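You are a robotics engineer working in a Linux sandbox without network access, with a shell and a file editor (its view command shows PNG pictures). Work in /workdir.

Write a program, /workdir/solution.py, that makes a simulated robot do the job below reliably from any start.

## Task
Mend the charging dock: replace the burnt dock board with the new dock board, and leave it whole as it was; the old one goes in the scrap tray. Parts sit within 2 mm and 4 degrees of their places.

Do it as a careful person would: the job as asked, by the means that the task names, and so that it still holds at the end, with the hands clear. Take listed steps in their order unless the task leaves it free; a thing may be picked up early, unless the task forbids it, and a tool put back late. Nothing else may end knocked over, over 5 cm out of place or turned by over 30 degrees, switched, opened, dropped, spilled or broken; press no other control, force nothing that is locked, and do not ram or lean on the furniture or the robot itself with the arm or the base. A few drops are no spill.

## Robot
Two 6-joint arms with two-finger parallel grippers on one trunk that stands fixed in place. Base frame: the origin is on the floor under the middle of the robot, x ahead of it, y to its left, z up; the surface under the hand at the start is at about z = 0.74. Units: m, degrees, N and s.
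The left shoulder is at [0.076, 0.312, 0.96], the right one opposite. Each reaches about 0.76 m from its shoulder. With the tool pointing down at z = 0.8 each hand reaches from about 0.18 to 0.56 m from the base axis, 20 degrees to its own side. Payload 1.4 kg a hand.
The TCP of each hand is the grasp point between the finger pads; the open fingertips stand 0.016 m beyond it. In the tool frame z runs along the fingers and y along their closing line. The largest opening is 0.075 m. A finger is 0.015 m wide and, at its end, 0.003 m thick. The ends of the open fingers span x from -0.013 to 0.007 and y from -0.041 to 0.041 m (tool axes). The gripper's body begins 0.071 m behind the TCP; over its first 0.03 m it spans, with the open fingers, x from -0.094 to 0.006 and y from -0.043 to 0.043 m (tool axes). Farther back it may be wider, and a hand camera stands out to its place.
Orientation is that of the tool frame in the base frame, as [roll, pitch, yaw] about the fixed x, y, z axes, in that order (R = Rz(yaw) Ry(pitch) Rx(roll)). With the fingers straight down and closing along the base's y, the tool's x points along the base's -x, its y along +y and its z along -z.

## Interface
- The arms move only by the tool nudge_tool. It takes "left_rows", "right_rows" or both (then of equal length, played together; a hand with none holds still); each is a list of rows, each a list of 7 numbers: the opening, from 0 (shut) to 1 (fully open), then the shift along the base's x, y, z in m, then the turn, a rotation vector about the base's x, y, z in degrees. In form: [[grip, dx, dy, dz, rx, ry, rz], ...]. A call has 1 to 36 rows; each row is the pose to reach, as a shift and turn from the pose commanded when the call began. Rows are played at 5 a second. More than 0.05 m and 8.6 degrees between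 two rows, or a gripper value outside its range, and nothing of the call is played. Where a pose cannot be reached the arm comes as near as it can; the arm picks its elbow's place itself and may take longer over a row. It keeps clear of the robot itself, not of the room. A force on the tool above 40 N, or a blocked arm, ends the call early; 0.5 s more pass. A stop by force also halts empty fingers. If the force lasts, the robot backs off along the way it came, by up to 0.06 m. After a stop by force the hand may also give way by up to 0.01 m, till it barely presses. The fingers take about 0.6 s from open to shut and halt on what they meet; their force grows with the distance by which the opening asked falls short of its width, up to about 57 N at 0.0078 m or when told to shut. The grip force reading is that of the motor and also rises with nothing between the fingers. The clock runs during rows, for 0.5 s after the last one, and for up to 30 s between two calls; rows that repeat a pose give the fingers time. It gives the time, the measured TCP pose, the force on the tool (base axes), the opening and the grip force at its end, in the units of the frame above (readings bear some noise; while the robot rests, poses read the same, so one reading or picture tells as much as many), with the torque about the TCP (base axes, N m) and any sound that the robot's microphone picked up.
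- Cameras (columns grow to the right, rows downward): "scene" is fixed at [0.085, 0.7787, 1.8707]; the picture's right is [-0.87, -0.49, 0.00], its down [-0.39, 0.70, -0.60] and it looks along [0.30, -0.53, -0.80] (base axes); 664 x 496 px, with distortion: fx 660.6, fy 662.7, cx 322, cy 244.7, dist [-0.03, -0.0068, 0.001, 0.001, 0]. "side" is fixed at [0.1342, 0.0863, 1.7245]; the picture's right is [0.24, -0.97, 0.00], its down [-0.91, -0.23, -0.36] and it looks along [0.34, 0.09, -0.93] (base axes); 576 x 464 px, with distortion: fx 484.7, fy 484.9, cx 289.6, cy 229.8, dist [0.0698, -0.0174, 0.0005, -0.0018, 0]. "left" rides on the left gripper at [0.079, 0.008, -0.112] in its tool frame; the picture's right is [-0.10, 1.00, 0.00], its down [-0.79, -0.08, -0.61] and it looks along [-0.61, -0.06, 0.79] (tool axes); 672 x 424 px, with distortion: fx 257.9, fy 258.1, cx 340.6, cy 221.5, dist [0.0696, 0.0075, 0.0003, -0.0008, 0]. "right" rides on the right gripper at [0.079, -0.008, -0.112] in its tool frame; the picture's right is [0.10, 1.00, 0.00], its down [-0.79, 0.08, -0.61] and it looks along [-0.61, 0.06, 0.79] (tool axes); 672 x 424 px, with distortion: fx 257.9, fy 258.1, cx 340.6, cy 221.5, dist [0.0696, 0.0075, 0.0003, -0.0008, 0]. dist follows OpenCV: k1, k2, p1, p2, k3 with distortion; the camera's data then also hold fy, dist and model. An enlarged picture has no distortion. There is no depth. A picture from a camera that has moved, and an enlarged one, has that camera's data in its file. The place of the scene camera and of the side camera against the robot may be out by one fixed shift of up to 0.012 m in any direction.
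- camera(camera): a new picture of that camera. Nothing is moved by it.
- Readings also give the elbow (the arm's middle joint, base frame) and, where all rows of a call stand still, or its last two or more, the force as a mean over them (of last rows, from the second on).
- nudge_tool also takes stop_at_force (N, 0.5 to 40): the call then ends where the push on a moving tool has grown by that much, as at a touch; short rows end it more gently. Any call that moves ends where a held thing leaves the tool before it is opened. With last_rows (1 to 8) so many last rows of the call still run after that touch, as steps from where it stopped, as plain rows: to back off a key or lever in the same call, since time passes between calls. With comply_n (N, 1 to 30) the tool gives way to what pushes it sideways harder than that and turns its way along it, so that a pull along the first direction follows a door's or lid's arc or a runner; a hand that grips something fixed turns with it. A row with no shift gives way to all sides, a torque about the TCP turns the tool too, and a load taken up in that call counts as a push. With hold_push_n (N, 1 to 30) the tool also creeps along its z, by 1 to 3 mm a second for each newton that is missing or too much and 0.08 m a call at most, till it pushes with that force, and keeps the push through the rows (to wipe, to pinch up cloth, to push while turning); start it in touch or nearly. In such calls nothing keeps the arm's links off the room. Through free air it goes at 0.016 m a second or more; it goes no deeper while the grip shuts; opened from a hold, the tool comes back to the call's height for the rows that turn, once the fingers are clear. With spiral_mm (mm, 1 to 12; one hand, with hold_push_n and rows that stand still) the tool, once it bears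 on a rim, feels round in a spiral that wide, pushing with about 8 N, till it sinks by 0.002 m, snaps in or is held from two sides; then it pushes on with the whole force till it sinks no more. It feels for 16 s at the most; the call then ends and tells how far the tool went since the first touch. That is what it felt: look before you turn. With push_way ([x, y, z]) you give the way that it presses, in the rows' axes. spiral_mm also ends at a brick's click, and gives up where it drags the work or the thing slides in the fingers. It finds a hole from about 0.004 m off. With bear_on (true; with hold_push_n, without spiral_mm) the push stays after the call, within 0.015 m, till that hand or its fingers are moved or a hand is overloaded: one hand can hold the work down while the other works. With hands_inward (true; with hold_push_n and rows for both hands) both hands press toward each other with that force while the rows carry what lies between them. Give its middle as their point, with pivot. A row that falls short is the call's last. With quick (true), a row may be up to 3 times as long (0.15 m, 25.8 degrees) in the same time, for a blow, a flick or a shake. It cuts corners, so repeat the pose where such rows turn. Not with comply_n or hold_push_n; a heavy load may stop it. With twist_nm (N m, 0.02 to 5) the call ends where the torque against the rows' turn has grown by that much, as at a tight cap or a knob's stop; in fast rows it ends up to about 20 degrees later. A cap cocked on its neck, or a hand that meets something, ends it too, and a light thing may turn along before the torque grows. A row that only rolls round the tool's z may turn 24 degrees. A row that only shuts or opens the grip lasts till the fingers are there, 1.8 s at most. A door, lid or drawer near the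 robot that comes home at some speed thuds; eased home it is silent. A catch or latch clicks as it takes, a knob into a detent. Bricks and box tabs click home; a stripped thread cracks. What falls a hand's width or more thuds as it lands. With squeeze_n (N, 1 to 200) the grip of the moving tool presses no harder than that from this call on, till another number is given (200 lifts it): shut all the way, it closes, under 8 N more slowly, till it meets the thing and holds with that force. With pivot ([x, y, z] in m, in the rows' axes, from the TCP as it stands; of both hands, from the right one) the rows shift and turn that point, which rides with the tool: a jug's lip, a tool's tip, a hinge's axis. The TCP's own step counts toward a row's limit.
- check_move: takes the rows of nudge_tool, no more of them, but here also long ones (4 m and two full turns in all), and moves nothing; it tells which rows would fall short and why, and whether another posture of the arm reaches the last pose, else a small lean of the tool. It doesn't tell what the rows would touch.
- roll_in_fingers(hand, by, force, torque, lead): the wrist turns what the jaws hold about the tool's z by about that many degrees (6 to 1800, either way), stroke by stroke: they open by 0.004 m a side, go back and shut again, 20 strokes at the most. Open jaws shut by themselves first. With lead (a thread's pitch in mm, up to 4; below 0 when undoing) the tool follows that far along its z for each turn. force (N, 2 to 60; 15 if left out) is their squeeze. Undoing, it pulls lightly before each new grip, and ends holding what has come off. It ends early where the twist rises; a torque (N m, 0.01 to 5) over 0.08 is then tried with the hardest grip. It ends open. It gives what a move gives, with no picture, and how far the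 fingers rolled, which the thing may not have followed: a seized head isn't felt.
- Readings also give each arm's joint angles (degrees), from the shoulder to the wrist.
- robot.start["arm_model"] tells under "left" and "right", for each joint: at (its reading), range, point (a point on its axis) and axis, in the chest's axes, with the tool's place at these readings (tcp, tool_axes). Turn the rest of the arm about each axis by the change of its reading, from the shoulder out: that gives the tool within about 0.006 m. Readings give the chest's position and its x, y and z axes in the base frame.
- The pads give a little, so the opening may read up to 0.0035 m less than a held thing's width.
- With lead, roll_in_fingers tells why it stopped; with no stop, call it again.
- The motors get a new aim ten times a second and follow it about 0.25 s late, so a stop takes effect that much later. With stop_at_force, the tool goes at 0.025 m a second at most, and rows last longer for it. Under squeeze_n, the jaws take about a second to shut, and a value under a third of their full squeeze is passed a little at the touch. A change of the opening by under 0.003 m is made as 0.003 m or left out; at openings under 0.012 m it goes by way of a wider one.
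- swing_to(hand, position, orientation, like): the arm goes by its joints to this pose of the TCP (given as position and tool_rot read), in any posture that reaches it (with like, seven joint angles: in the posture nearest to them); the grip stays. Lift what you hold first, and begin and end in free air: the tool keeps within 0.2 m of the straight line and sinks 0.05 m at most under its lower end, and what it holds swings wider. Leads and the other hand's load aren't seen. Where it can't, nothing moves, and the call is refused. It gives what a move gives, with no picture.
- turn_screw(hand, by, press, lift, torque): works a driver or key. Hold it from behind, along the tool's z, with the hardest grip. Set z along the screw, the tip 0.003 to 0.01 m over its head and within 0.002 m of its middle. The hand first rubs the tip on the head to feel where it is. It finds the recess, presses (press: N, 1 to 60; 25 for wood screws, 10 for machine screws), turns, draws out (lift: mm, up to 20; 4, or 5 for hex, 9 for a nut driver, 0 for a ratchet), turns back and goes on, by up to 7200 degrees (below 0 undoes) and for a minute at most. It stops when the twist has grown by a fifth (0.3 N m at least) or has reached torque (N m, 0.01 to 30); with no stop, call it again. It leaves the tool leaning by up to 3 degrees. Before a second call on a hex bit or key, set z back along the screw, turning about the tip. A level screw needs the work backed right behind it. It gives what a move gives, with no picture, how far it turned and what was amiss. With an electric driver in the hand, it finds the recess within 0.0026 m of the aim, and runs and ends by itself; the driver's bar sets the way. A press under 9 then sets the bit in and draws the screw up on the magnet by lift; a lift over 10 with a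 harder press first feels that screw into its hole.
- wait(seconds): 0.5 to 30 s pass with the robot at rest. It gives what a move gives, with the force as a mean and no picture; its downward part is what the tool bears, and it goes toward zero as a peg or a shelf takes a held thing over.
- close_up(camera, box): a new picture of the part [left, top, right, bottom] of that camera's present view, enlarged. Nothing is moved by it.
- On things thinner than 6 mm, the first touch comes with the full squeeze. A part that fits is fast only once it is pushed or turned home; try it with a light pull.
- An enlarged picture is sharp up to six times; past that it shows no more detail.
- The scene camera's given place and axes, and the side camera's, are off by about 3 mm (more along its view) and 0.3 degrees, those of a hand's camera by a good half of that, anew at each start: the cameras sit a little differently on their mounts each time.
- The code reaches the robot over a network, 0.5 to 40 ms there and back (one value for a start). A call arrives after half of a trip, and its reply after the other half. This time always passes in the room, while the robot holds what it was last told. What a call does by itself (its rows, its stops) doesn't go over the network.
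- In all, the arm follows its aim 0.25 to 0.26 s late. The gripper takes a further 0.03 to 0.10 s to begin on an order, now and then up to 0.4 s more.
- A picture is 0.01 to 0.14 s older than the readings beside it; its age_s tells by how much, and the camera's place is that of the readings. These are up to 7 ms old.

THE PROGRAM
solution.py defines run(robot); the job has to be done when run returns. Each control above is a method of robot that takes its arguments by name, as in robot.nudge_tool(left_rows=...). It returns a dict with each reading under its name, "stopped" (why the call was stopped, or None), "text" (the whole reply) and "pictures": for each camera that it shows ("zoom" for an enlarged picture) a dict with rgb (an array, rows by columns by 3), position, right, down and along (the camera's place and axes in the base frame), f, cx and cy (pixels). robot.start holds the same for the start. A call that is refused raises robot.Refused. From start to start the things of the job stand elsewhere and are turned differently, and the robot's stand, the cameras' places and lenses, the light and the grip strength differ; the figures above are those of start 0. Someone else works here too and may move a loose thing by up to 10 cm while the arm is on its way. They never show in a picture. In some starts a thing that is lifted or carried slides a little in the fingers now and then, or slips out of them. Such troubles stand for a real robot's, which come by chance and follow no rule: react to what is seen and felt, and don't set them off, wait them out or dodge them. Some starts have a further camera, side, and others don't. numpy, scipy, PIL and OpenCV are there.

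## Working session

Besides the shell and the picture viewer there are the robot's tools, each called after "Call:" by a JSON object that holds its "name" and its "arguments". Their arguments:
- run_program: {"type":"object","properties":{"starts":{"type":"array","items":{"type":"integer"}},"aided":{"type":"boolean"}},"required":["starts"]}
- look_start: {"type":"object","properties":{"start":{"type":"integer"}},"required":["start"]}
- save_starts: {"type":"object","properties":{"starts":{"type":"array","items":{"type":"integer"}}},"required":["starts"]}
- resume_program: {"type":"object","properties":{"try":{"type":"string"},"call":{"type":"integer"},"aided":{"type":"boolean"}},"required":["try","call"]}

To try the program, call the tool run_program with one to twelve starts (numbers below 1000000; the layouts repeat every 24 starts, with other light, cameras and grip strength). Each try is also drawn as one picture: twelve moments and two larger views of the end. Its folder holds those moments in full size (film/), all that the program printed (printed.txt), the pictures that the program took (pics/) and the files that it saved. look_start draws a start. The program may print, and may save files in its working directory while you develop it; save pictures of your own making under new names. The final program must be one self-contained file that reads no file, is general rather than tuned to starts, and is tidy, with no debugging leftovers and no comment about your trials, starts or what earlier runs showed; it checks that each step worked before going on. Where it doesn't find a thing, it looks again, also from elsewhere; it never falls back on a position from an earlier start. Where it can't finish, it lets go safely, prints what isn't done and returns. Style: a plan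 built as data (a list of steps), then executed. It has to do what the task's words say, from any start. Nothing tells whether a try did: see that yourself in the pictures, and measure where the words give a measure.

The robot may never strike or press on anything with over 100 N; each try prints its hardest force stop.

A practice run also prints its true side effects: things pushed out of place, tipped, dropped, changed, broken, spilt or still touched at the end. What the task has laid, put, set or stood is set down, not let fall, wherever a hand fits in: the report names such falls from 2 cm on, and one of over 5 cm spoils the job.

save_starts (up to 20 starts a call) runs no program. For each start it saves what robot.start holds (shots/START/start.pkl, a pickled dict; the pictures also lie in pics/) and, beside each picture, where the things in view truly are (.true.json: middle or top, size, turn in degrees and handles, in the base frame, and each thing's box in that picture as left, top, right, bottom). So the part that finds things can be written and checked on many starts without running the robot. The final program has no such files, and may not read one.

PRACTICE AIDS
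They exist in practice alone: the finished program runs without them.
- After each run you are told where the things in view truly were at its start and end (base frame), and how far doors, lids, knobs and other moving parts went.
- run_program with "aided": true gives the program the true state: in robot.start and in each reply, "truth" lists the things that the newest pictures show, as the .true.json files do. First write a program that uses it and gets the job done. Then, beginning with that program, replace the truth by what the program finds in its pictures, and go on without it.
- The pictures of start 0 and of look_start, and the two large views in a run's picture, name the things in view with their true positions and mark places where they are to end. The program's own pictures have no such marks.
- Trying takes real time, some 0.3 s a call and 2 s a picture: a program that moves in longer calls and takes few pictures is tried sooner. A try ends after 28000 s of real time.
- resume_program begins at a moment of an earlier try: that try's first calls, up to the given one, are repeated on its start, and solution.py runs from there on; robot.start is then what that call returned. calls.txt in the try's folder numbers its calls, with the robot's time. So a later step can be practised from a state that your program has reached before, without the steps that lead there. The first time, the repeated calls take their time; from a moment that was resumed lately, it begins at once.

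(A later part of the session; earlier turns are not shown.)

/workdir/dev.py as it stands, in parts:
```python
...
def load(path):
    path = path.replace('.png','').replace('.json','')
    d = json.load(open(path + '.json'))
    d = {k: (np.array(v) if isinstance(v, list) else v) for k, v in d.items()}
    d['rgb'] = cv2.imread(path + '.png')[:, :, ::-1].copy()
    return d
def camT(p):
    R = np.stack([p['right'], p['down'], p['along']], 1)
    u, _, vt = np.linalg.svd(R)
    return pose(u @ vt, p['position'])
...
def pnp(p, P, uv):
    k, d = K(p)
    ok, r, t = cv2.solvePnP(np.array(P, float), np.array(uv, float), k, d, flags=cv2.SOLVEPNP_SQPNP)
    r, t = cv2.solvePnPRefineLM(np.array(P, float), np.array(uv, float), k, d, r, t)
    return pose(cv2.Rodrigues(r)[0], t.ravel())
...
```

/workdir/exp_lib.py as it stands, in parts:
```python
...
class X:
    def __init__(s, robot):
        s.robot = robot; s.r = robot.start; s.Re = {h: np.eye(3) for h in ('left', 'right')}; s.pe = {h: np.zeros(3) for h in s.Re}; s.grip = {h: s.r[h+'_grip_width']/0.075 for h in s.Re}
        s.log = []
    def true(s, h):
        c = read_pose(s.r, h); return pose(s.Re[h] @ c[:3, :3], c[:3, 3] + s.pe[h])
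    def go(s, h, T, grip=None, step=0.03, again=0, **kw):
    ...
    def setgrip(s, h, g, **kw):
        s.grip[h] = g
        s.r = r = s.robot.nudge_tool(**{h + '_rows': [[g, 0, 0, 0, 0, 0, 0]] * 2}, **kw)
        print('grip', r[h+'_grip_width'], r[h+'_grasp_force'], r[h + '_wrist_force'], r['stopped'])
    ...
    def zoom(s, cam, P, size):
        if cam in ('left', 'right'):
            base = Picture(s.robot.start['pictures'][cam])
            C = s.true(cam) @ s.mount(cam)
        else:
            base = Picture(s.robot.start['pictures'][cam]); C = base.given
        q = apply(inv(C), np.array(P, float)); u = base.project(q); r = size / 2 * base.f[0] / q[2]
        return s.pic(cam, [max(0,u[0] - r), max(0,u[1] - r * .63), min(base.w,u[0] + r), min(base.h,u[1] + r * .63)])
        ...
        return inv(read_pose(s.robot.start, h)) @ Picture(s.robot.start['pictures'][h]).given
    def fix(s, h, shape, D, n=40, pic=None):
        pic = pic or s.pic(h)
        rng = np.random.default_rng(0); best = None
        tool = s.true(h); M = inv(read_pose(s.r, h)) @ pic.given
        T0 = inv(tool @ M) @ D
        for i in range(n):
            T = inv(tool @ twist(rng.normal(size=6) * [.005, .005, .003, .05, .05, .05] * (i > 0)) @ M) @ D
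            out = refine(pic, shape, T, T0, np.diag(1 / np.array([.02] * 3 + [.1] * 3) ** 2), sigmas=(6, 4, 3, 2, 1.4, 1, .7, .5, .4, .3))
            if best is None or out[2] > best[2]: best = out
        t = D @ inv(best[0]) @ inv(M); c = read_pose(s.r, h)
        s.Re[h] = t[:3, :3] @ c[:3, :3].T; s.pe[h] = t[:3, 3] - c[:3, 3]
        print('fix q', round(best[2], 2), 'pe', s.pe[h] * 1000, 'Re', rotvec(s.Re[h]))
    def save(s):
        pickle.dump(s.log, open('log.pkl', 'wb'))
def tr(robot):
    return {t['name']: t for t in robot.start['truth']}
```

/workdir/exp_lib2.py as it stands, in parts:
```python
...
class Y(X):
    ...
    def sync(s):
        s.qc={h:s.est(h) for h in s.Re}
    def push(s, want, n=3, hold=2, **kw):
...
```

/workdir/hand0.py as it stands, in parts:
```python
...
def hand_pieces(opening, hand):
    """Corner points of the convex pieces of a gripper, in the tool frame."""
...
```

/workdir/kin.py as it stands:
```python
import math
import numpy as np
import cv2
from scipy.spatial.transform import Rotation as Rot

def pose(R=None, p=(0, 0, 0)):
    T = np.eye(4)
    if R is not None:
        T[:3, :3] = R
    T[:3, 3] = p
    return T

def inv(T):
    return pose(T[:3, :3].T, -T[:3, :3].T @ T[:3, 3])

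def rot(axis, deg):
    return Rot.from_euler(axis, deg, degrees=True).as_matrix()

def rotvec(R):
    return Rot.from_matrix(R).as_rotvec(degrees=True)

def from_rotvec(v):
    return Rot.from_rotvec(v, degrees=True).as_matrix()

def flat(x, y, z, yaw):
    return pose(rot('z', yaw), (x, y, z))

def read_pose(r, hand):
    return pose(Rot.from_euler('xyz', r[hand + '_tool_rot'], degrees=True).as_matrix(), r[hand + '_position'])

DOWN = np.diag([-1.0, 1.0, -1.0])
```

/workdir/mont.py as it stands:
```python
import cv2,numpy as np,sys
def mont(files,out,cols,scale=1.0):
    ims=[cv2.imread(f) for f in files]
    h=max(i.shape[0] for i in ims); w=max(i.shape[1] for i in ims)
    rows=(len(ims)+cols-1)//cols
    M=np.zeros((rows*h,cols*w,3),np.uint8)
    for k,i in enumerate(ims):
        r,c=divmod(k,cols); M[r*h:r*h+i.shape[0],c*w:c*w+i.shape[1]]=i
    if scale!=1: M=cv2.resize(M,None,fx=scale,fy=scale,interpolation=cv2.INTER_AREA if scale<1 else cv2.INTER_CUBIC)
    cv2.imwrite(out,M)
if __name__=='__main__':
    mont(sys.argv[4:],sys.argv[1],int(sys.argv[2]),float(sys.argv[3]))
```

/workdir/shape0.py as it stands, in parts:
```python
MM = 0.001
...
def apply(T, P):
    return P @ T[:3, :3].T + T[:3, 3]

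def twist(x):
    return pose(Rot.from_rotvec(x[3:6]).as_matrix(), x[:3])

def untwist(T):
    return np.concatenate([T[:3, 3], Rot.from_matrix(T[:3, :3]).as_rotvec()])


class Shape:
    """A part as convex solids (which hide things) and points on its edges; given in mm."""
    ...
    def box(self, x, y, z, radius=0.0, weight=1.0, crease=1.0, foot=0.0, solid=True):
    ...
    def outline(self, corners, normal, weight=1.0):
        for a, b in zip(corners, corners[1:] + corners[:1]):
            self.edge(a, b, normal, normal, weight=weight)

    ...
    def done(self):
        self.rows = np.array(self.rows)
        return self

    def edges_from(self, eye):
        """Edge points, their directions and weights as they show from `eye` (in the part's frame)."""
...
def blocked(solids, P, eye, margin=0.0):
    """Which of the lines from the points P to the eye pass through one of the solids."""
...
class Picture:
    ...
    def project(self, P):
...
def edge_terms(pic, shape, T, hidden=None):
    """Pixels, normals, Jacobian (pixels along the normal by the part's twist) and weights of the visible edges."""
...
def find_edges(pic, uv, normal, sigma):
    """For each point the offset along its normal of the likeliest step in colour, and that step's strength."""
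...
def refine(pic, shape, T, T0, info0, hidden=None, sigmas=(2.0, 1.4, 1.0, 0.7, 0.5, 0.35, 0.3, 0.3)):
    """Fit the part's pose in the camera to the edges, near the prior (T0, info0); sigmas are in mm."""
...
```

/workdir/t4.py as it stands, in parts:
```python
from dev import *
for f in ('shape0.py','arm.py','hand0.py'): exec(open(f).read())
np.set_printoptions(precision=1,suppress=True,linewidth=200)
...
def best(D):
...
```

View /workdir/v/a.png

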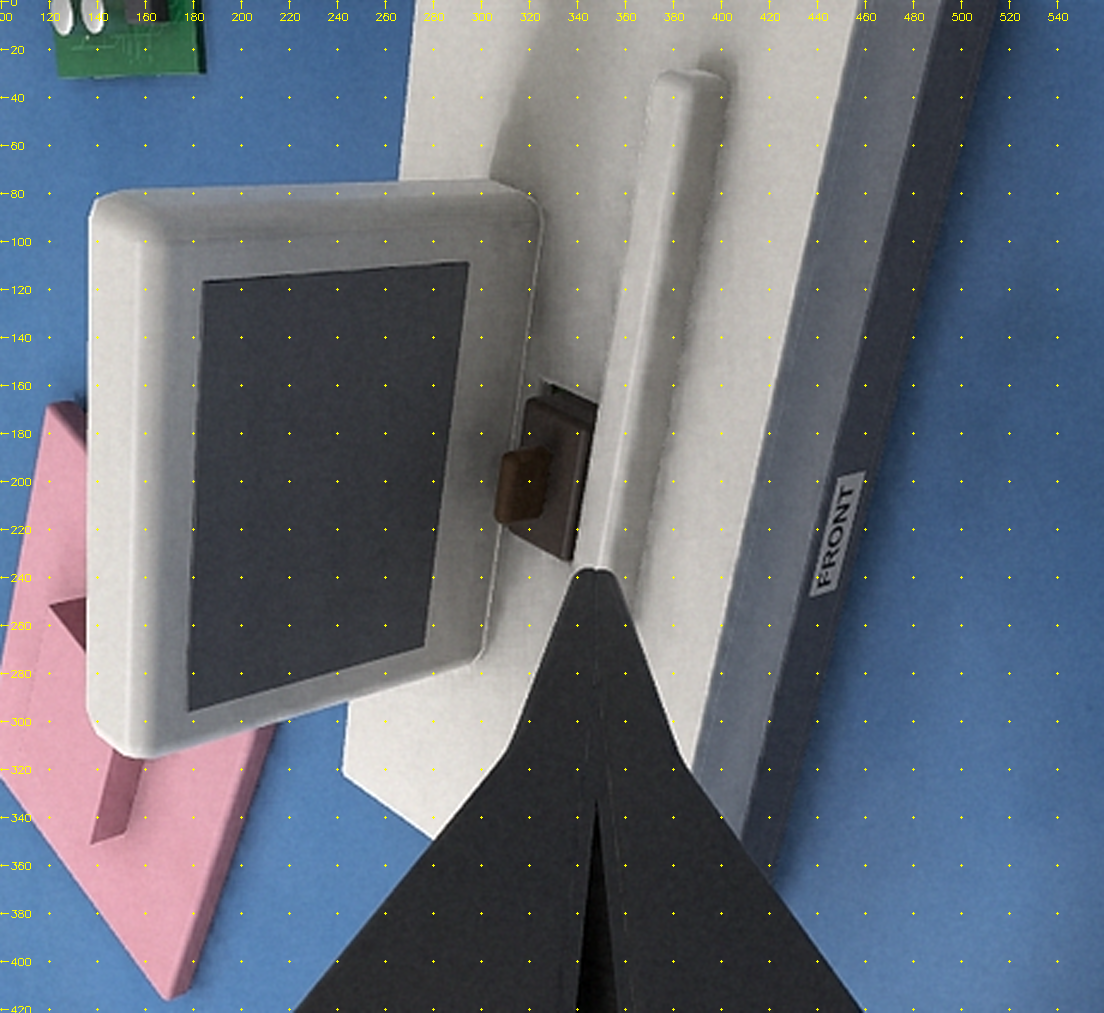

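```bash
cd /workdir && cat > ba.py <<'E'
"""bundle adjustment of a parametric shape over pictures (development only)"""
from dev import *
for f in ('shape0.py','hand0.py'): exec(open(f).read())
np.set_printoptions(precision=2,suppress=True,linewidth=200)
def hull(P):
    e=np.unique(np.round(ConvexHull(P).equations,6),axis=0); return e[:,:3],-e[:,3]
def finger_mask(l):
    h=l['cam']
    if h not in('left','right'): return None
    M=inv(read_pose(l['r'],h))@camT(l['pic']); S=[hull(p) for p in hand_pieces(l['r'][h+'_grip_width'],h)[:7]]
    return lambda Q: blocked(S,apply(M,Q),M[:3,3],.002)
def draw(pic,items,s=2,gamma=1,hidden=None):
    im=cv2.resize((255*(pic.rgb[:,:,::-1]/255.)**gamma).astype(np.uint8),None,fx=s,fy=s,interpolation=cv2.INTER_CUBIC)
    for shape,T in items:
        uv,n,J,w,_=edge_terms(pic,shape,T,hidden)
        for p in uv: cv2.circle(im,tuple(np.round(((p+.5)*s-.5)*16).astype(int)),13,(0,0,255),-1,cv2.LINE_AA,4)
    return im
def bundle(make,par,views,sigmas=(1.5,1,1,.7,.7,.5,.5,.35,.35,.25,.25,.25),prior=2.0,pprior=(.02,.2)):
    """views: dicts with pic, T, hidden; par: dict name->mm"""
    names=list(par); p=np.array([par[k] for k in names],float); p0=p.copy(); n=len(p); N=n+6*len(views)
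    for sg in sigmas:
        sh=make(**dict(zip(names,p))); alt=[]
        for i in range(n):
            for d in (.004,-.004):
                q=p.copy(); q[i]+=d; a=make(**dict(zip(names,q)))
                if len(a.rows)==len(sh.rows): break
            alt.append((a,d))
        H=np.zeros((N,N)); b=np.zeros(N); H[:n,:n]=np.eye(n)/prior**2; b[:n]=(p0-p)/prior**2; qs=[]
        for k,v in enumerate(views):
            pic,T=v['pic'],v['T']; uv,nr,J,w,idx=edge_terms(pic,sh,T,v.get('hidden')); scale=pic.f[0]/np.linalg.norm(apply(T,sh.rows[idx,:3]).mean(0))*MM
            sp=max(sg*scale,.8); off,st=find_edges(pic,uv,nr,np.full(len(uv),sp)); A=np.zeros((len(uv),N)); A[:,n+6*k:n+6*k+6]=J
            eye=inv(T)[:3,3]
            for i,(a,d) in enumerate(alt):
                if len(a.rows)!=len(sh.rows): continue
                P,_,_,ix=a.edges_from(eye); U=np.full((len(sh.rows),2),np.nan); U[ix]=pic.project(apply(T,P))
                g=np.nan_to_num(((U[idx]-uv)*nr).sum(1)/d); A[:,i]=np.where(np.abs(g)<5*scale,g,0)
            ag=st/(1+(off/(.8*sp))**2)**2; W=w*ag/((.1*scale)**2+.25**2)/12
            H+=A.T@(W[:,None]*A); b+=A.T@(W*off); s=slice(n+6*k,n+6*k+6); H[s,s]+=np.diag(1/np.repeat(v.get('prior',pprior),3)**2); qs.append((w*ag).sum()/w.sum())
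        C=np.linalg.inv(H); x=C@b; p=p+x[:n]
        for k,v in enumerate(views): v['T']=v['T']@twist(x[n+6*k:n+6*k+6])
    print('q',np.array(qs)); print(', '.join('%s=%.2f(%.2f)'%(k,a,s) for k,a,s in zip(names,p,np.sqrt(np.diag(C)))))
    return dict(zip(names,p))
def sheet(ims,out,cols):
    h=max(i.shape[0] for i in ims); w=max(i.shape[1] for i in ims); M=np.zeros((-(-len(ims)//cols)*h,cols*w,3),np.uint8)
    for k,i in enumerate(ims): M[k//cols*h:k//cols*h+i.shape[0],k%cols*w:k%cols*w+i.shape[1]]=i
    cv2.imwrite(out,M)
E
cat > b1.py <<'E'
from ba import *
def dock(h=22,r0=0.6,bx=27.5,by0=4,by1=14,bz=72,br=2.0,px=22,pz0=32,pz1=66,py=3.7,lx=44,ly0=-16.5,ly1=-12,lz=28,lr=1.2,wx=8.7,wy0=-9.6,wy1=1.6,tx=7.7,ty0=-8.7,ty1=.7,tz=26,gx=4,gy0=-5.2,gy1=-2.8,gz=33,fx=8,f0=2.5,f1=7.5):
    s=Shape(); s.box((-56,56),(-29,29),(10,h),radius=r0,foot=1); s.box((-56,56),(-29,29),(0,10),foot=.5,solid=True)
    s.box((-bx,bx),(by0,by1),(h,bz),radius=br,crease=0); s.box((-lx,lx),(ly0,ly1),(h,lz),radius=lr,crease=0,weight=.5)
    s.outline([(-px,py,pz0),(px,py,pz0),(px,py,pz1),(-px,py,pz1)],(0,-1,0))
    s.outline([(-wx,wy0,h),(wx,wy0,h),(wx,wy1,h),(-wx,wy1,h)],(0,0,1))
    s.outline([(-fx,-29.05,f0),(fx,-29.05,f0),(fx,-29.05,f1),(-fx,-29.05,f1)],(0,-1,0))
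    s.box((-tx,tx),(ty0,ty1),(h,tz),radius=.6,crease=.3); s.box((-gx,gx),(gy0,gy1),(tz,gz),radius=.6,crease=0)
    return s.done()
import inspect
par={k:v.default for k,v in inspect.signature(dock).parameters.items()}
sh=dock(); views=[]; rng=np.random.default_rng(0)
def add(l,T0,n=30,sd=(.003,.03)):
    pic=Picture(l['pic']); hid=finger_mask(l); best=None
    for i in range(n):
        o=refine(pic,sh,T0@twist(rng.normal(size=6)*np.repeat(sd,3)*(i>0)),T0,np.diag(1/np.repeat([.02,.1],3)**2),hid,sigmas=(4,3,2,1.4,1,.7,.5,.4))
        if best is None or o[2]>best[2]: best=o
    views.append(dict(pic=pic,T=best[0],hidden=hid,l=l)); print(round(best[2],2),end=' '); return best[0]
L=pickle.load(open('runs/009_start11/log.pkl','rb'))
T=pnp(L[3]['pic'],np.array([(22,3.7,66),(22,3.7,32),(-22,3.7,32),(-22,3.7,66),(-56,29,22),(8,-29,2.5),(-8,-29,7.5)])*MM,[(184,117),(295,108.5),(276.5,268),(177.5,296),(243,322),(459.5,196),(436.5,243)])
T=add(L[3],T,10); D=camT(L[3]['pic'])@T
for i in (2,4,8,9): T=add(L[i],inv(camT(L[i]['pic']))@D,10); D=camT(L[i]['pic'])@T
add(L[1],inv(camT(L[1]['pic']))@flat(.431,.141,.74,-69))
D=flat(.441,.189,.74,-84); L5=pickle.load(open('runs/005_start13/log.pkl','rb'))
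for i in (5,6): add(L5[i],inv(camT(L5[i]['pic']))@D,20,(.005,.005)); views[-1]['prior']=(.02,.01)
for i in (1,2): T=add(L5[i],inv(camT(L5[i]['pic']))@D,50,(.005,.04)); D=camT(L5[i]['pic'])@T
for f,D in (('008',flat(.545,.067,.74,-50)@flat(-.006,-.002,0,0)),('011',flat(.545,.067,.74,-50)@flat(-.0105,-.0027,0,0))):
    p=load('runs/003_start0/pics/%s_zoom'%f); add(dict(cam='scene',pic=p),inv(camT(p))@D,3,(.001,.001))
par=bundle(dock,par,views); par=bundle(dock,par,views); sh=dock(**par)
sheet([draw(v['pic'],[(sh,v['T'])],1,.7,v['hidden']) for v in [views[i] for i in (0,3,5,6,7,10)]],'v/a.png',2)
for v in views[:5]:
    l=v['l']; D=camT(l['pic'])@v['T']; t=inv(D)@read_pose(l['r'],'right'); print('tips',apply(t,np.array([(7,0,16),(-4,0,16)])*MM).ravel()*1000,'err',untwist(inv(flat(.431,.141,.74,-69))@D)*np.repeat([1000,57.3],3))
pickle.dump((par,[(v['l'],v['T']) for v in views]),open('dockviews.pkl','wb'))
E
time python3 b1.py
```

```text
0.57 0.59 0.54 0.75 0.56 0.73 0.4 0.51 0.74 0.71 0.69 0.7 q [0.75 0.79 0.8  0.84 0.81 0.82 0.36 0.54 0.81 0.8  0.81 0.67]
h=22.65(0.07), r0=0.11(0.14), bx=27.69(0.10), by0=4.39(0.19), by1=14.55(0.16), bz=71.60(0.21), br=1.60(0.45), px=22.03(0.04), pz0=33.97(0.15), pz1=66.23(0.16), py=3.67(0.08), lx=43.17(0.24), ly0=-16.68(0.15), ly1=-11.93(0.13), lz=28.53(0.47), lr=0.20(0.88), wx=8.99(0.05), wy0=-9.89(0.07), wy1=2.04(0.08), tx=8.11(0.07), ty0=-8.89(0.13), ty1=0.96(0.11), tz=26.07(0.20), gx=3.85(0.12), gy0=-4.87(0.25), gy1=-2.95(0.22), gz=32.70(0.35), fx=7.17(0.18), f0=2.74(0.13), f1=7.92(0.12)
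q [0.75 0.79 0.8  0.84 0.81 0.81 0.36 0.54 0.81 0.8  0.81 0.67]
h=22.66(0.07), r0=0.10(0.14), bx=27.71(0.10), by0=4.39(0.19), by1=14.55(0.16), bz=71.63(0.21), br=1.63(0.45), px=22.03(0.04), pz0=33.99(0.15), pz1=66.26(0.16), py=3.66(0.08), lx=43.07(0.22), ly0=-16.66(0.15), ly1=-11.98(0.13), lz=28.41(0.45), lr=-0.14(0.85), wx=8.99(0.05), wy0=-9.89(0.07), wy1=2.04(0.08), tx=8.11(0.07), ty0=-8.89(0.13), ty1=0.95(0.11), tz=26.08(0.20), gx=3.85(0.12), gy0=-4.87(0.25), gy1=-2.95(0.22), gz=32.71(0.35), fx=7.11(0.19), f0=2.74(0.13), f1=7.92(0.12)
tips [  8.78 -33.55  49.1   -2.11 -33.02  47.63] err [19.21 11.13 -4.22 -3.32 -3.58 -0.62]
tips [-11.02 -42.83  78.36 -21.94 -42.14  77.27] err [20.21  7.7  -2.1  -3.14 -3.61 -0.3 ]
tips [  3.42 -15.85  35.36  -7.21 -14.38  32.92] err [13.76 11.94 -0.98 -3.05 -3.61 -0.17]
tips [ 3.87 -8.46 36.78 -6.97 -7.46 35.24] err [14.92 13.1  -4.77 -3.31 -3.37 -0.51]
tips [ 3.02 -9.21 30.89 -7.85 -8.35 29.41] err [14.02 12.51 -4.89 -3.18 -3.63 -0.46]
real	1m3.117s
user	1m18.274s
sys	0m1.894s
```

View /workdir/v/a.png

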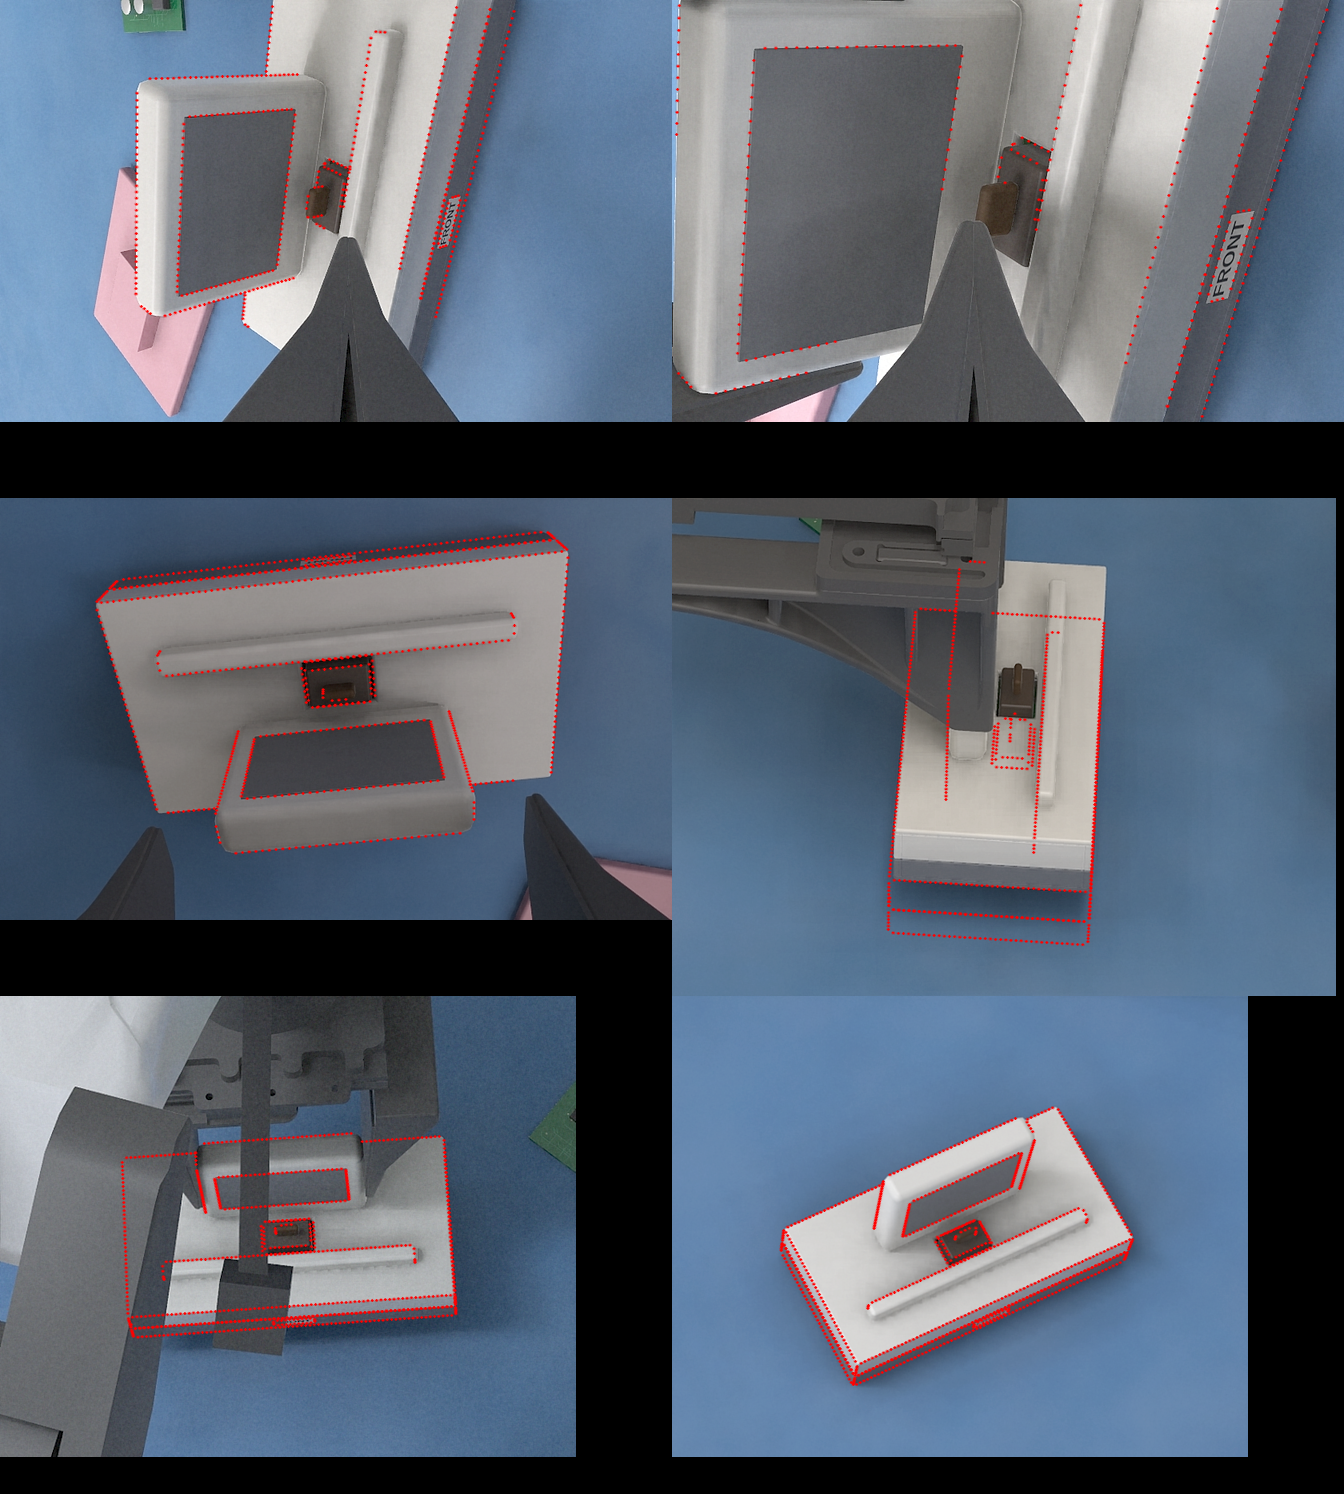

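```bash
cd /workdir && cat > models0.py <<'E'
def dock_shape(h=22.6,r0=0.2,bx=27.8,by0=4.4,by1=14.5,bz=71.7,br=1.8,px=22,pz0=34,pz1=66.2,py=3.7,lx=43.5,ly0=-16.7,ly1=-12,lz=28.4,lr=.5,wx=9,wy0=-10,wy1=2,tx=8,ty0=-9,ty1=1,tz=26,gx=4,gy0=-5.1,gy1=-2.9,gz=32.6,fx=7.1,f0=2.7,f1=7.9):
    s=Shape(); s.box((-56,56),(-29,29),(10,h),radius=r0,foot=1); s.box((-56,56),(-29,29),(0,10),foot=.5,solid=True)
    s.box((-bx,bx),(by0,by1),(h,bz),radius=br,crease=0); s.box((-lx,lx),(ly0,ly1),(h,lz),radius=lr,crease=0,weight=.2)
    s.outline([(-px,py,pz0),(px,py,pz0),(px,py,pz1),(-px,py,pz1)],(0,-1,0))
    s.outline([(-wx,wy0,h),(wx,wy0,h),(wx,wy1,h),(-wx,wy1,h)],(0,0,1))
    s.outline([(-fx,-29.05,f0),(fx,-29.05,f0),(fx,-29.05,f1),(-fx,-29.05,f1)],(0,-1,0))
    s.box((-tx,tx),(ty0,ty1),(h,tz),radius=.6,crease=.3); s.box((-gx,gx),(gy0,gy1),(tz,gz),radius=.6,crease=0)
    return s.done()
def hull(P):
    e=np.unique(np.round(ConvexHull(P).equations,6),axis=0); return e[:,:3],-e[:,3]
E
python3 - <<'E'
s=open('exp_lib.py').read()
s=s.replace("def fix(s, h, shape, D, n=40, pic=None):","def fix(s, h, shape, D, n=40, pic=None, sd=1):")
s=s.replace("        T0 = inv(tool @ M) @ D\n","        T0 = inv(tool @ M) @ D; S=[hull(p) for p in hand_pieces(s.r[h+'_grip_width'],h)[:7]]; hid=lambda Q: blocked(S,apply(M,Q),M[:3,3],.002)\n")
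s=s.replace(".05, .05, .05] * (i > 0))",".05, .05, .05] * (i > 0)*sd)").replace("** 2), sigmas=(6, 4, 3, 2, 1.4, 1, .7, .5, .4, .3))","** 2), hid, sigmas=(6, 4, 3, 2, 1.4, 1, .7, .5, .4, .3)[(i%3)*2:])")
s=s.replace("rotvec(s.Re[h]))\n","rotvec(s.Re[h]),'tips',apply(inv(D)@t,np.array([(7,0,16),(-4,0,16)])*MM).ravel()*1000)\n")
open('exp_lib.py','w').write(s)
E
cat > exp6.py <<'E'
def run(robot):
    x = Y(robot); d = tr(robot)['dock cover']; h = 'left'; k='right'
    D = flat(*d['centre'][:2], 0.74, d['yaw']); C = D
    G = rot('z', 90) @ DOWN; sh = dock_shape(); mid=D[:3,3]+(0,0,.03)
    R=rot('z',-105+180)@rot('y',-40)@rot('z',105)@DOWN
    tips=np.array([(a,b,16) for a in (-3,6) for b in (-2.5,2.5)])*MM
    c=tips@R.T; c=c[c[:,2]<c[:,2].min()+.0015].mean(0); H=lambda *o: D@pose(R,np.array([0,-.0025,.033])-c+o)
    x.go(k, pose(DOWN,(.25,-.3,1.0)), 0)
    x.go(h, D @ pose(G, (0, 0.01, 0.13)), 1, again=1)
    x.fix(h, sh, C)
    x.go(h, D @ pose(G, (0, 0.011, 0.095)), 1, again=1)
    x.fix(h, sh, C, 6, x.zoom(h, mid, .17), .3)
    x.go(h, D @ pose(G, (0, 0.08, 0.19)), 1)
    x.go(k, H(.05,-.05,.10), 0)
    x.go(k, H(0,-.03,.04), 0, again=1)
    x.fix(k, sh, C, 100)
    x.go(k, H(0,-.015,.02), 0, again=1)
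    x.fix(k, sh, C, 10, x.zoom(k, mid, .2), .3)
    x.go(k, H(0,-.006,.007), 0, again=1,step=.01)
    x.go(h, D @ pose(G, (0, 0.011, 0.12)), 1)
    x.go(h, D @ pose(G, (0, 0.011, 0.062)), 1, again=2, step=.01)
    x.setgrip(h, 0)
    x.fix(k, sh, C, 20, x.zoom(k, mid, .2), .5)
    x.go(k, H(0,0,.003), 0, step=.01, again=2)
    x.fix(k, sh, C, 6, x.zoom(k, mid, .17), .3)
    x.go(k, H(0,0,-.004), 0, step=.003)
    x.fix(k, sh, C, 3, x.zoom(k, mid, .17), .3)
    x.setgrip(k,0); x.sync()
    Rk,Rh=read_pose(x.r,k)[:3,:3],read_pose(x.r,h)[:3,:3]; z0=x.r['left_position'][2]
    for F in range(0,28,2):
        x.push({k:(Rk,None,(0,0,-F-2)),h:(Rh,None,(0,0,F))},n=2)
        if F%8==0: x.fix(k, sh, C, 1, x.zoom(k, mid, .17), .3)
        if x.r['left_position'][2]-z0>.004+F*.0002 or x.r['stopped']: break
    x.zoom(k, mid, .17); x.zoom('scene', mid, .2)
    x.save()
E
cat kin.py shape0.py arm.py hand0.py models0.py exp_lib.py exp_lib2.py exp6.py > solution.py
```

```text
(no output)
```

Call:
{"name": "run_program", "arguments": {"starts": [11], "aided": true}}

```text
start 11: the program ran to its end; ended at 51 s after 40 calls; force stops 0; side effects: dock cover is still touched; dock burnt is still touched; picture: runs/010_start11/film.png
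truly, at the start (base frame, m): dock base middle [0.431, 0.141, 0.75], turned -69.0 degrees; new dock board middle [0.564, 0.145, 0.754], turned 123.0 degrees; dock cover middle [0.431, 0.141, 0.781], turned -69.0 degrees; burnt dock board middle [0.431, 0.141, 0.759], turned -69.0 degrees; dock scrap top [0.525, -0.22, 0.744], turned -93.0 degrees; rubber stamp middle [0.325, 0.05, 0.779], turned -86.0 degrees; board rest middle [0.505, 0.27, 0.747], turned -86.0 degrees; scrap tray middle [0.525, -0.22, 0.754], turned -93.0 degrees
truly, at the end (base frame, m): dock base middle [0.432, 0.142, 0.75], turned -69.0 degrees; new dock board middle [0.564, 0.145, 0.754], turned 123.0 degrees; steel weight middle [0.432, 0.142, 0.755], turned -69.0 degrees; dock cover middle [0.431, 0.142, 0.788], turned -69.0 degrees; burnt dock board middle [0.431, 0.141, 0.759], turned -69.0 degrees; dock scrap top [0.525, -0.22, 0.744], turned -93.0 degrees; rubber stamp middle [0.325, 0.05, 0.779], turned -86.0 degrees; board rest middle [0.505, 0.27, 0.747], turned -86.0 degrees; scrap tray middle [0.525, -0.22, 0.754], turned -93.0 degrees; leaflet middle [0.785, -0.076, 0.873], turned -89.0 degrees
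.  0. ] F [-2.8, 1.1, 0.5] 0.0751 0.0 None []
grip 0.0551 53.0 [0.1, 1.6, 0.7] None
fix q 0.66 pe [-15.1   7.7  -0.4] Re [ 4.2 -1.9  0.2] tips [ 4.  -3.9 40.8 -6.9 -3.2 39. ]
go right 1 err [-2.1  0.6  0.1] [-0.1  0.  -0.1] F [-0.1, -2.7, 0.5] 0.0 40.2 None []
go right 1 err [ 1.9 -1.  -3.3] [ 0.4 -0.1 -0.3] F [1.0, 1.9, -0.1] 0.0 41.1 None []
go right 1 err [-0.4 -1.9 -3.8] [-0.4  0.3  0.3] F [-1.2, -0.9, -0.1] 0.0 40.7 None []
fix q 0.67 pe [-14.5   6.9  -0.7] Re [ 3.9 -1.9 -0. ] tips [ 7.9 -1.7 34.4 -2.9 -1.1 32.5]
go right 2 err [1.1 0.7 7.1] [ 0.1 -0.1  0. ] F [-0.2, 0.7, -0.5] 0.0 41.0 None []
fix q 0.68 pe [-14.1   7.   -0.4] Re [ 3.9 -1.8 -0. ] tips [ 5.   0.8 38.8 -5.8  1.5 37. ]
grip 0.0 40.6 [-0.8, -0.6, 0.0] None
push None []
    right (0, 0, -2) F [2.4, 1.2, 2.4] p [433.7 133.  785.3] rot [-0.5  0.5  0.1] w 0.0 dq [ 0.4  0.6  1.1  2.3 -0.9  0.8]
    left (0, 0, 0) F [-0.9, 1.5, 1.2] p [441.6 147.4 799.4] rot [ 0.   0.2 -0.1] w 0.0551 dq [ 0.3  0.6 -0.1  0.4 -0.3 -0.1]
fix q 0.68 pe [-14.5   7.2   0.1] Re [ 3.9 -2.  -0. ] tips [ 6.1 -1.8 34.3 -4.7 -1.2 32.4]
push None []
    right (0, 0, -4) F [2.5, 1.4, 3.0] p [433.9 133.  783.8] rot [-0.3 -0.4 -0. ] w 0.0 dq [0.5 0.3 0.1 2.1 0.7 0.5]
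    left (0, 0, 2) F [-0.8, 0.5, -0.8] p [441.3 147.5 799.7] rot [-0.   0.3 -0. ] w 0.0551 dq [ 0.1  0.7 -0.2  1.   0.2 -0.2]
push None []
    right (0, 0, -6) F [0.7, -1.0, 6.2] p [433.8 133.1 782.8] rot [-0.3 -0.5 -0.1] w 0.0 dq [ 0.6  0.4 -0.2 -0.4 -0.6  0. ]
    left (0, 0, 4) F [0.5, 1.1, -2.7] p [441.3 147.4 800.1] rot [-0.   0.4 -0.2] w 0.0551 dq [ 0.4  1.  -0.3  2.6 -0.5 -0.3]
push None []
    right (0, 0, -8) F [1.2, 0.4, 8.0] p [433.7 132.8 782.4] rot [-0.5 -0.5 -0. ] w 0.0 dq [ 0.4  0.4 -0.   1.3  0.1  0. ]
    left (0, 0, 6) F [0.5, -1.1, -5.1] p [441.2 147.6 800.2] rot [-0.1  0.3 -0.1] w 0.0551 dq [-0.3  0.6  0.   1.7  0.6 -0.3]
push None []
    right (0, 0, -10) F [1.6, -0.1, 11.3] p [433.1 132.5 782.2] rot [-0.5 -0.5 -0. ] w 0.0 dq [ 0.7  0.8  0.3  1.4 -1.3  0.2]
    left (0, 0, 8) F [2.2, 0.5, -6.5] p [441.2 147.7 800.4] rot [-0.2  0.2 -0.1] w 0.0551 dq [ 0.3  0.7  0.4  2.1 -1.2 -0.2]
fix q 0.66 pe [-14.2   7.8   2.4] Re [ 4.4 -2.3  0. ] tips [ 5.9 -1.9 33.7 -4.9 -1.2 31.9]
push None ['heard: pop']
    right (0, 0, -12) F [-1.0, 0.3, 11.5] p [433.8 132.9 781.3] rot [-0.1 -0.6 -0.1] w 0.0 dq [-0.3  0.2 -0.3 -0.2  1.2 -0.6]
    left (0, 0, 10) F [0.7, -0.1, -7.3] p [440.7 148.2 807.6] rot [-0.4  0.1 -0.2] w 0.0551 dq [-0.1  0.1  0.3  1.8 -0.3 -0.3]
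```

```bash
cd /workdir && grep fix runs/010_start11/printed.txt | head -3
cat > exp7.py <<'E'
def resume(robot):
    st=pickle.load(open('/workdir/shots/11/start.pkl','rb')); now=robot.nudge_tool(left_rows=[[0,0,0,0,0,0,0]]) if 0 else robot.wait(seconds=.5)
    class Rb:
        start=st
        def __getattr__(s,n): return getattr(robot,n)
    x=Y(Rb()); x.r=now; x.sync(); return x
def run(robot):
    x=resume(robot); h,k='left','right'; x.grip={h:0,k:0}
    x.pe[h]=np.array(PE)*MM; x.Re[h]=from_rotvec(RE); x.pe[k]=np.array([-14.2,7.8,0])*MM; x.Re[k]=from_rotvec([4,-1.9,0])
    D=flat(.432,.142,.74,-69); G = rot('z', 90) @ DOWN; mid=D[:3,3]+(0,0,.015)
    Rk,Rh=read_pose(x.r,k)[:3,:3],read_pose(x.r,h)[:3,:3]
    x.push({k:(Rk,None,(0,0,-1)),h:(Rh,None,(0,0,1))},n=3)
    x.zoom(k,mid+(0,0,.015),.2)
    x.go(k,x.true(k)@flat(0,0,-.05,0))
    x.pic(k)
    x.go(k,pose(DOWN,(.25,-.3,1.0)))
    x.go(h,D@pose(G,(0,.011,.10)),again=1,step=.01)
    x.zoom(h,mid+(0,0,.02),.2); x.zoom('scene',mid,.2)
    P=flat(.39,.29,.73,-75)
    x.go(h,P@flat(0,0,.045,0)@pose(G,(0,.011,.062)))
    x.go(h,P@flat(0,0,.004,0)@pose(G,(0,.011,.062)),again=1,step=.01)
    x.go(h,P@flat(0,0,-.004,0)@pose(G,(0,.011,.062)),step=.004)
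    x.setgrip(h,1)
    x.go(h,P@pose(G,(0,.011,.12)))
    x.zoom('scene',mid,.15); x.zoom('side',mid,.15)
    for t,p in ((0,(0,0,.09)),(0,(0,0,.05)),(0,(0,.03,.05))):
        x.go(h,D@pose(G,p)); x.zoom(h,mid,.16)
    x.go(h,D@pose(rot('z',-60)@G,(0,0,.06))); x.zoom(h,mid,.16)
    x.go(h,D@pose(rot('z',60)@G,(0,0,.06))); x.zoom(h,mid,.16)
    x.save()
E
python3 - <<'E'
import re
l=[l for l in open('/workdir/runs/010_start11/printed.txt') if l.startswith('fix')][1]
g=re.findall(r'\[([^\]]*)\]',l); open('/workdir/exp7.py','a').write('PE=%s; RE=%s\n'%([float(v) for v in g[0].split()],[float(v) for v in g[1].split()]))
E
tail -1 exp7.py; cat kin.py shape0.py arm.py hand0.py models0.py exp_lib.py exp_lib2.py exp7.py > solution.py
```

```text
fix q 0.76 pe [-0.7 -2.5  1.6] Re [ 0.9 -2.9  0.8] tips [  2.3   2.8 114.7   2.1  13.8 115.2]
fix q 0.8 pe [-1.2 -3.4  1.5] Re [ 1.  -3.1  0.6] tips [ 0.2  4.3 77.8  0.3 15.3 77.8]
fix q 0.56 pe [-14.1   1.6  -0.1] Re [ 4.6 -1.5  0.4] tips [ -3.4 -40.6  75.6 -14.3 -40.   74.6]
PE=[-1.2, -3.4, 1.5]; RE=[1.0, -3.1, 0.6]
```

Call:
{"name": "resume_program", "arguments": {"try": "010_start11", "call": 40, "aided": true}}

```text
start 11: the program ran to its end; ended at 78 s after 28 calls; force stops 0; side effects: none; picture: runs/011_start11/film.png
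truly, at the start (base frame, m): dock base middle [0.431, 0.141, 0.75], turned -69.0 degrees; new dock board middle [0.564, 0.145, 0.754], turned 123.0 degrees; dock cover middle [0.431, 0.141, 0.781], turned -69.0 degrees; burnt dock board middle [0.431, 0.141, 0.759], turned -69.0 degrees; dock scrap top [0.525, -0.22, 0.744], turned -93.0 degrees; rubber stamp middle [0.325, 0.05, 0.779], turned -86.0 degrees; board rest middle [0.505, 0.27, 0.747], turned -86.0 degrees; scrap tray middle [0.525, -0.22, 0.754], turned -93.0 degrees
truly, at the end (base frame, m): dock base middle [0.432, 0.142, 0.75], turned -69.0 degrees; new dock board middle [0.564, 0.145, 0.754], turned 123.0 degrees; steel weight middle [0.432, 0.142, 0.755], turned -69.0 degrees; dock cover middle [0.39, 0.294, 0.771], turned -76.0 degrees; burnt dock board middle [0.431, 0.141, 0.759], turned -69.0 degrees; dock scrap top [0.525, -0.22, 0.744], turned -93.0 degrees; rubber stamp middle [0.325, 0.05, 0.779], turned -86.0 degrees; board rest middle [0.505, 0.27, 0.747], turned -86.0 degrees; scrap tray middle [0.525, -0.22, 0.754], turned -93.0 degrees; leaflet middle [0.785, -0.076, 0.873], turned -89.0 degrees
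push None []
    right (0, 0, -1) F [0.1, 0.7, 2.6] p [436.4 133.9 782.7] rot [ 0.6 -1.  -0.4] w 0.0 dq [-0.2  0.7  0.6  0.2  0.   0.4]
    left (0, 0, 1) F [-0.1, 0.8, -0.1] p [443.8 148.9 806.1] rot [ 0.3 -0.6  0.1] w 0.0551 dq [ 0.2  0.4 -0.2 -1.2 -0.2  0.3]
go right 2 err [ -6.8  -5.9 -13.5] [-1.7  2.   0.4] F [1.6, 2.7, -1.9] 0.0 40.6 None []
go right 17 err [-3.5  3.7 -1. ] [ 0.1 -0.4 -0.7] F [1.1, 1.1, -1.2] 0.0 40.9 None []
go left 4 err [-0.9  0.8 -3.5] [ 0.   0.3 -0.5] F [-0.3, -0.2, -1.5] 0.0551 52.4 None []
go left 1 err [ 0.5 -0.1 -0.8] [ 0.1 -0.  -0.2] F [-0.1, 0.4, -1.2] 0.0551 53.1 None []
go left 6 err [ 1.4 -1.3  4.8] [-0.3 -0.2  0.2] F [3.2, -0.4, 0.2] 0.0551 53.2 None []
go left 5 err [1.8 0.7 2.8] [-0.2 -0.5  0.1] F [-1.1, -0.7, 0.3] 0.0551 53.1 None []
go left 1 err [-0.6  0.3 -1. ] [ 0.1 -0.  -0.3] F [-1.2, 0.0, 0.2] 0.0551 53.0 None []
go left 2 err [0.4 0.7 2.7] [-0.  -0.1 -0.2] F [0.0, 0.5, 0.7] 0.0551 52.3 None []
grip 0.0751 0.1 [-0.1, 0.6, 1.1] None
go left 3 err [-2.6 -0.2 -5.3] [-0.   0.9 -0. ] F [-0.3, 0.2, -0.3] 0.0751 0.0 None []
go left 6 err [0.9 0.9 2.6] [ 0.1 -0.8  0. ] F [-2.5, 0.9, 0.4] 0.0751 0.1 None []
go left 2 err [ 2.5 -1.   2.8] [ 0.3 -0.3  0.2] F [-0.2, 0.7, 0.2] 0.0751 0.1 None []
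go left 1 err [-2.2  0.2 -2.2] [-0.2  0.5 -0.1] F [-2.8, 0.4, 0.4] 0.0751 0.0 None []
go left 9 err [ 0.1  0.9 -3.3] [0.2 0.4 0.3] F [1.9, -1.1, 0.2] 0.0751 0.2 None []
go left 18 err [-0.6 -1.7  1.2] [ 0.4  0.3 -0.6] F [0.3, -0.4, -0.3] 0.0751 0.0 None []
```

```bash
cd /workdir && ls runs/011_start11/pics/*.png; python3 mont.py v/a.png 2 1 $(ls runs/011_start11/pics/*_zoom.png | sed -n '2p;4p;5p;7p;9p;10p')
```

```text
runs/011_start11/pics/048_zoom.png
runs/011_start11/pics/051_zoom.png
runs/011_start11/pics/054_right.png
runs/011_start11/pics/059_zoom.png
runs/011_start11/pics/060_zoom.png
runs/011_start11/pics/068_zoom.png
runs/011_start11/pics/069_zoom.png
runs/011_start11/pics/071_zoom.png
runs/011_start11/pics/074_zoom.png
runs/011_start11/pics/076_zoom.png
runs/011_start11/pics/078_zoom.png
runs/011_start11/pics/081_zoom.png
```

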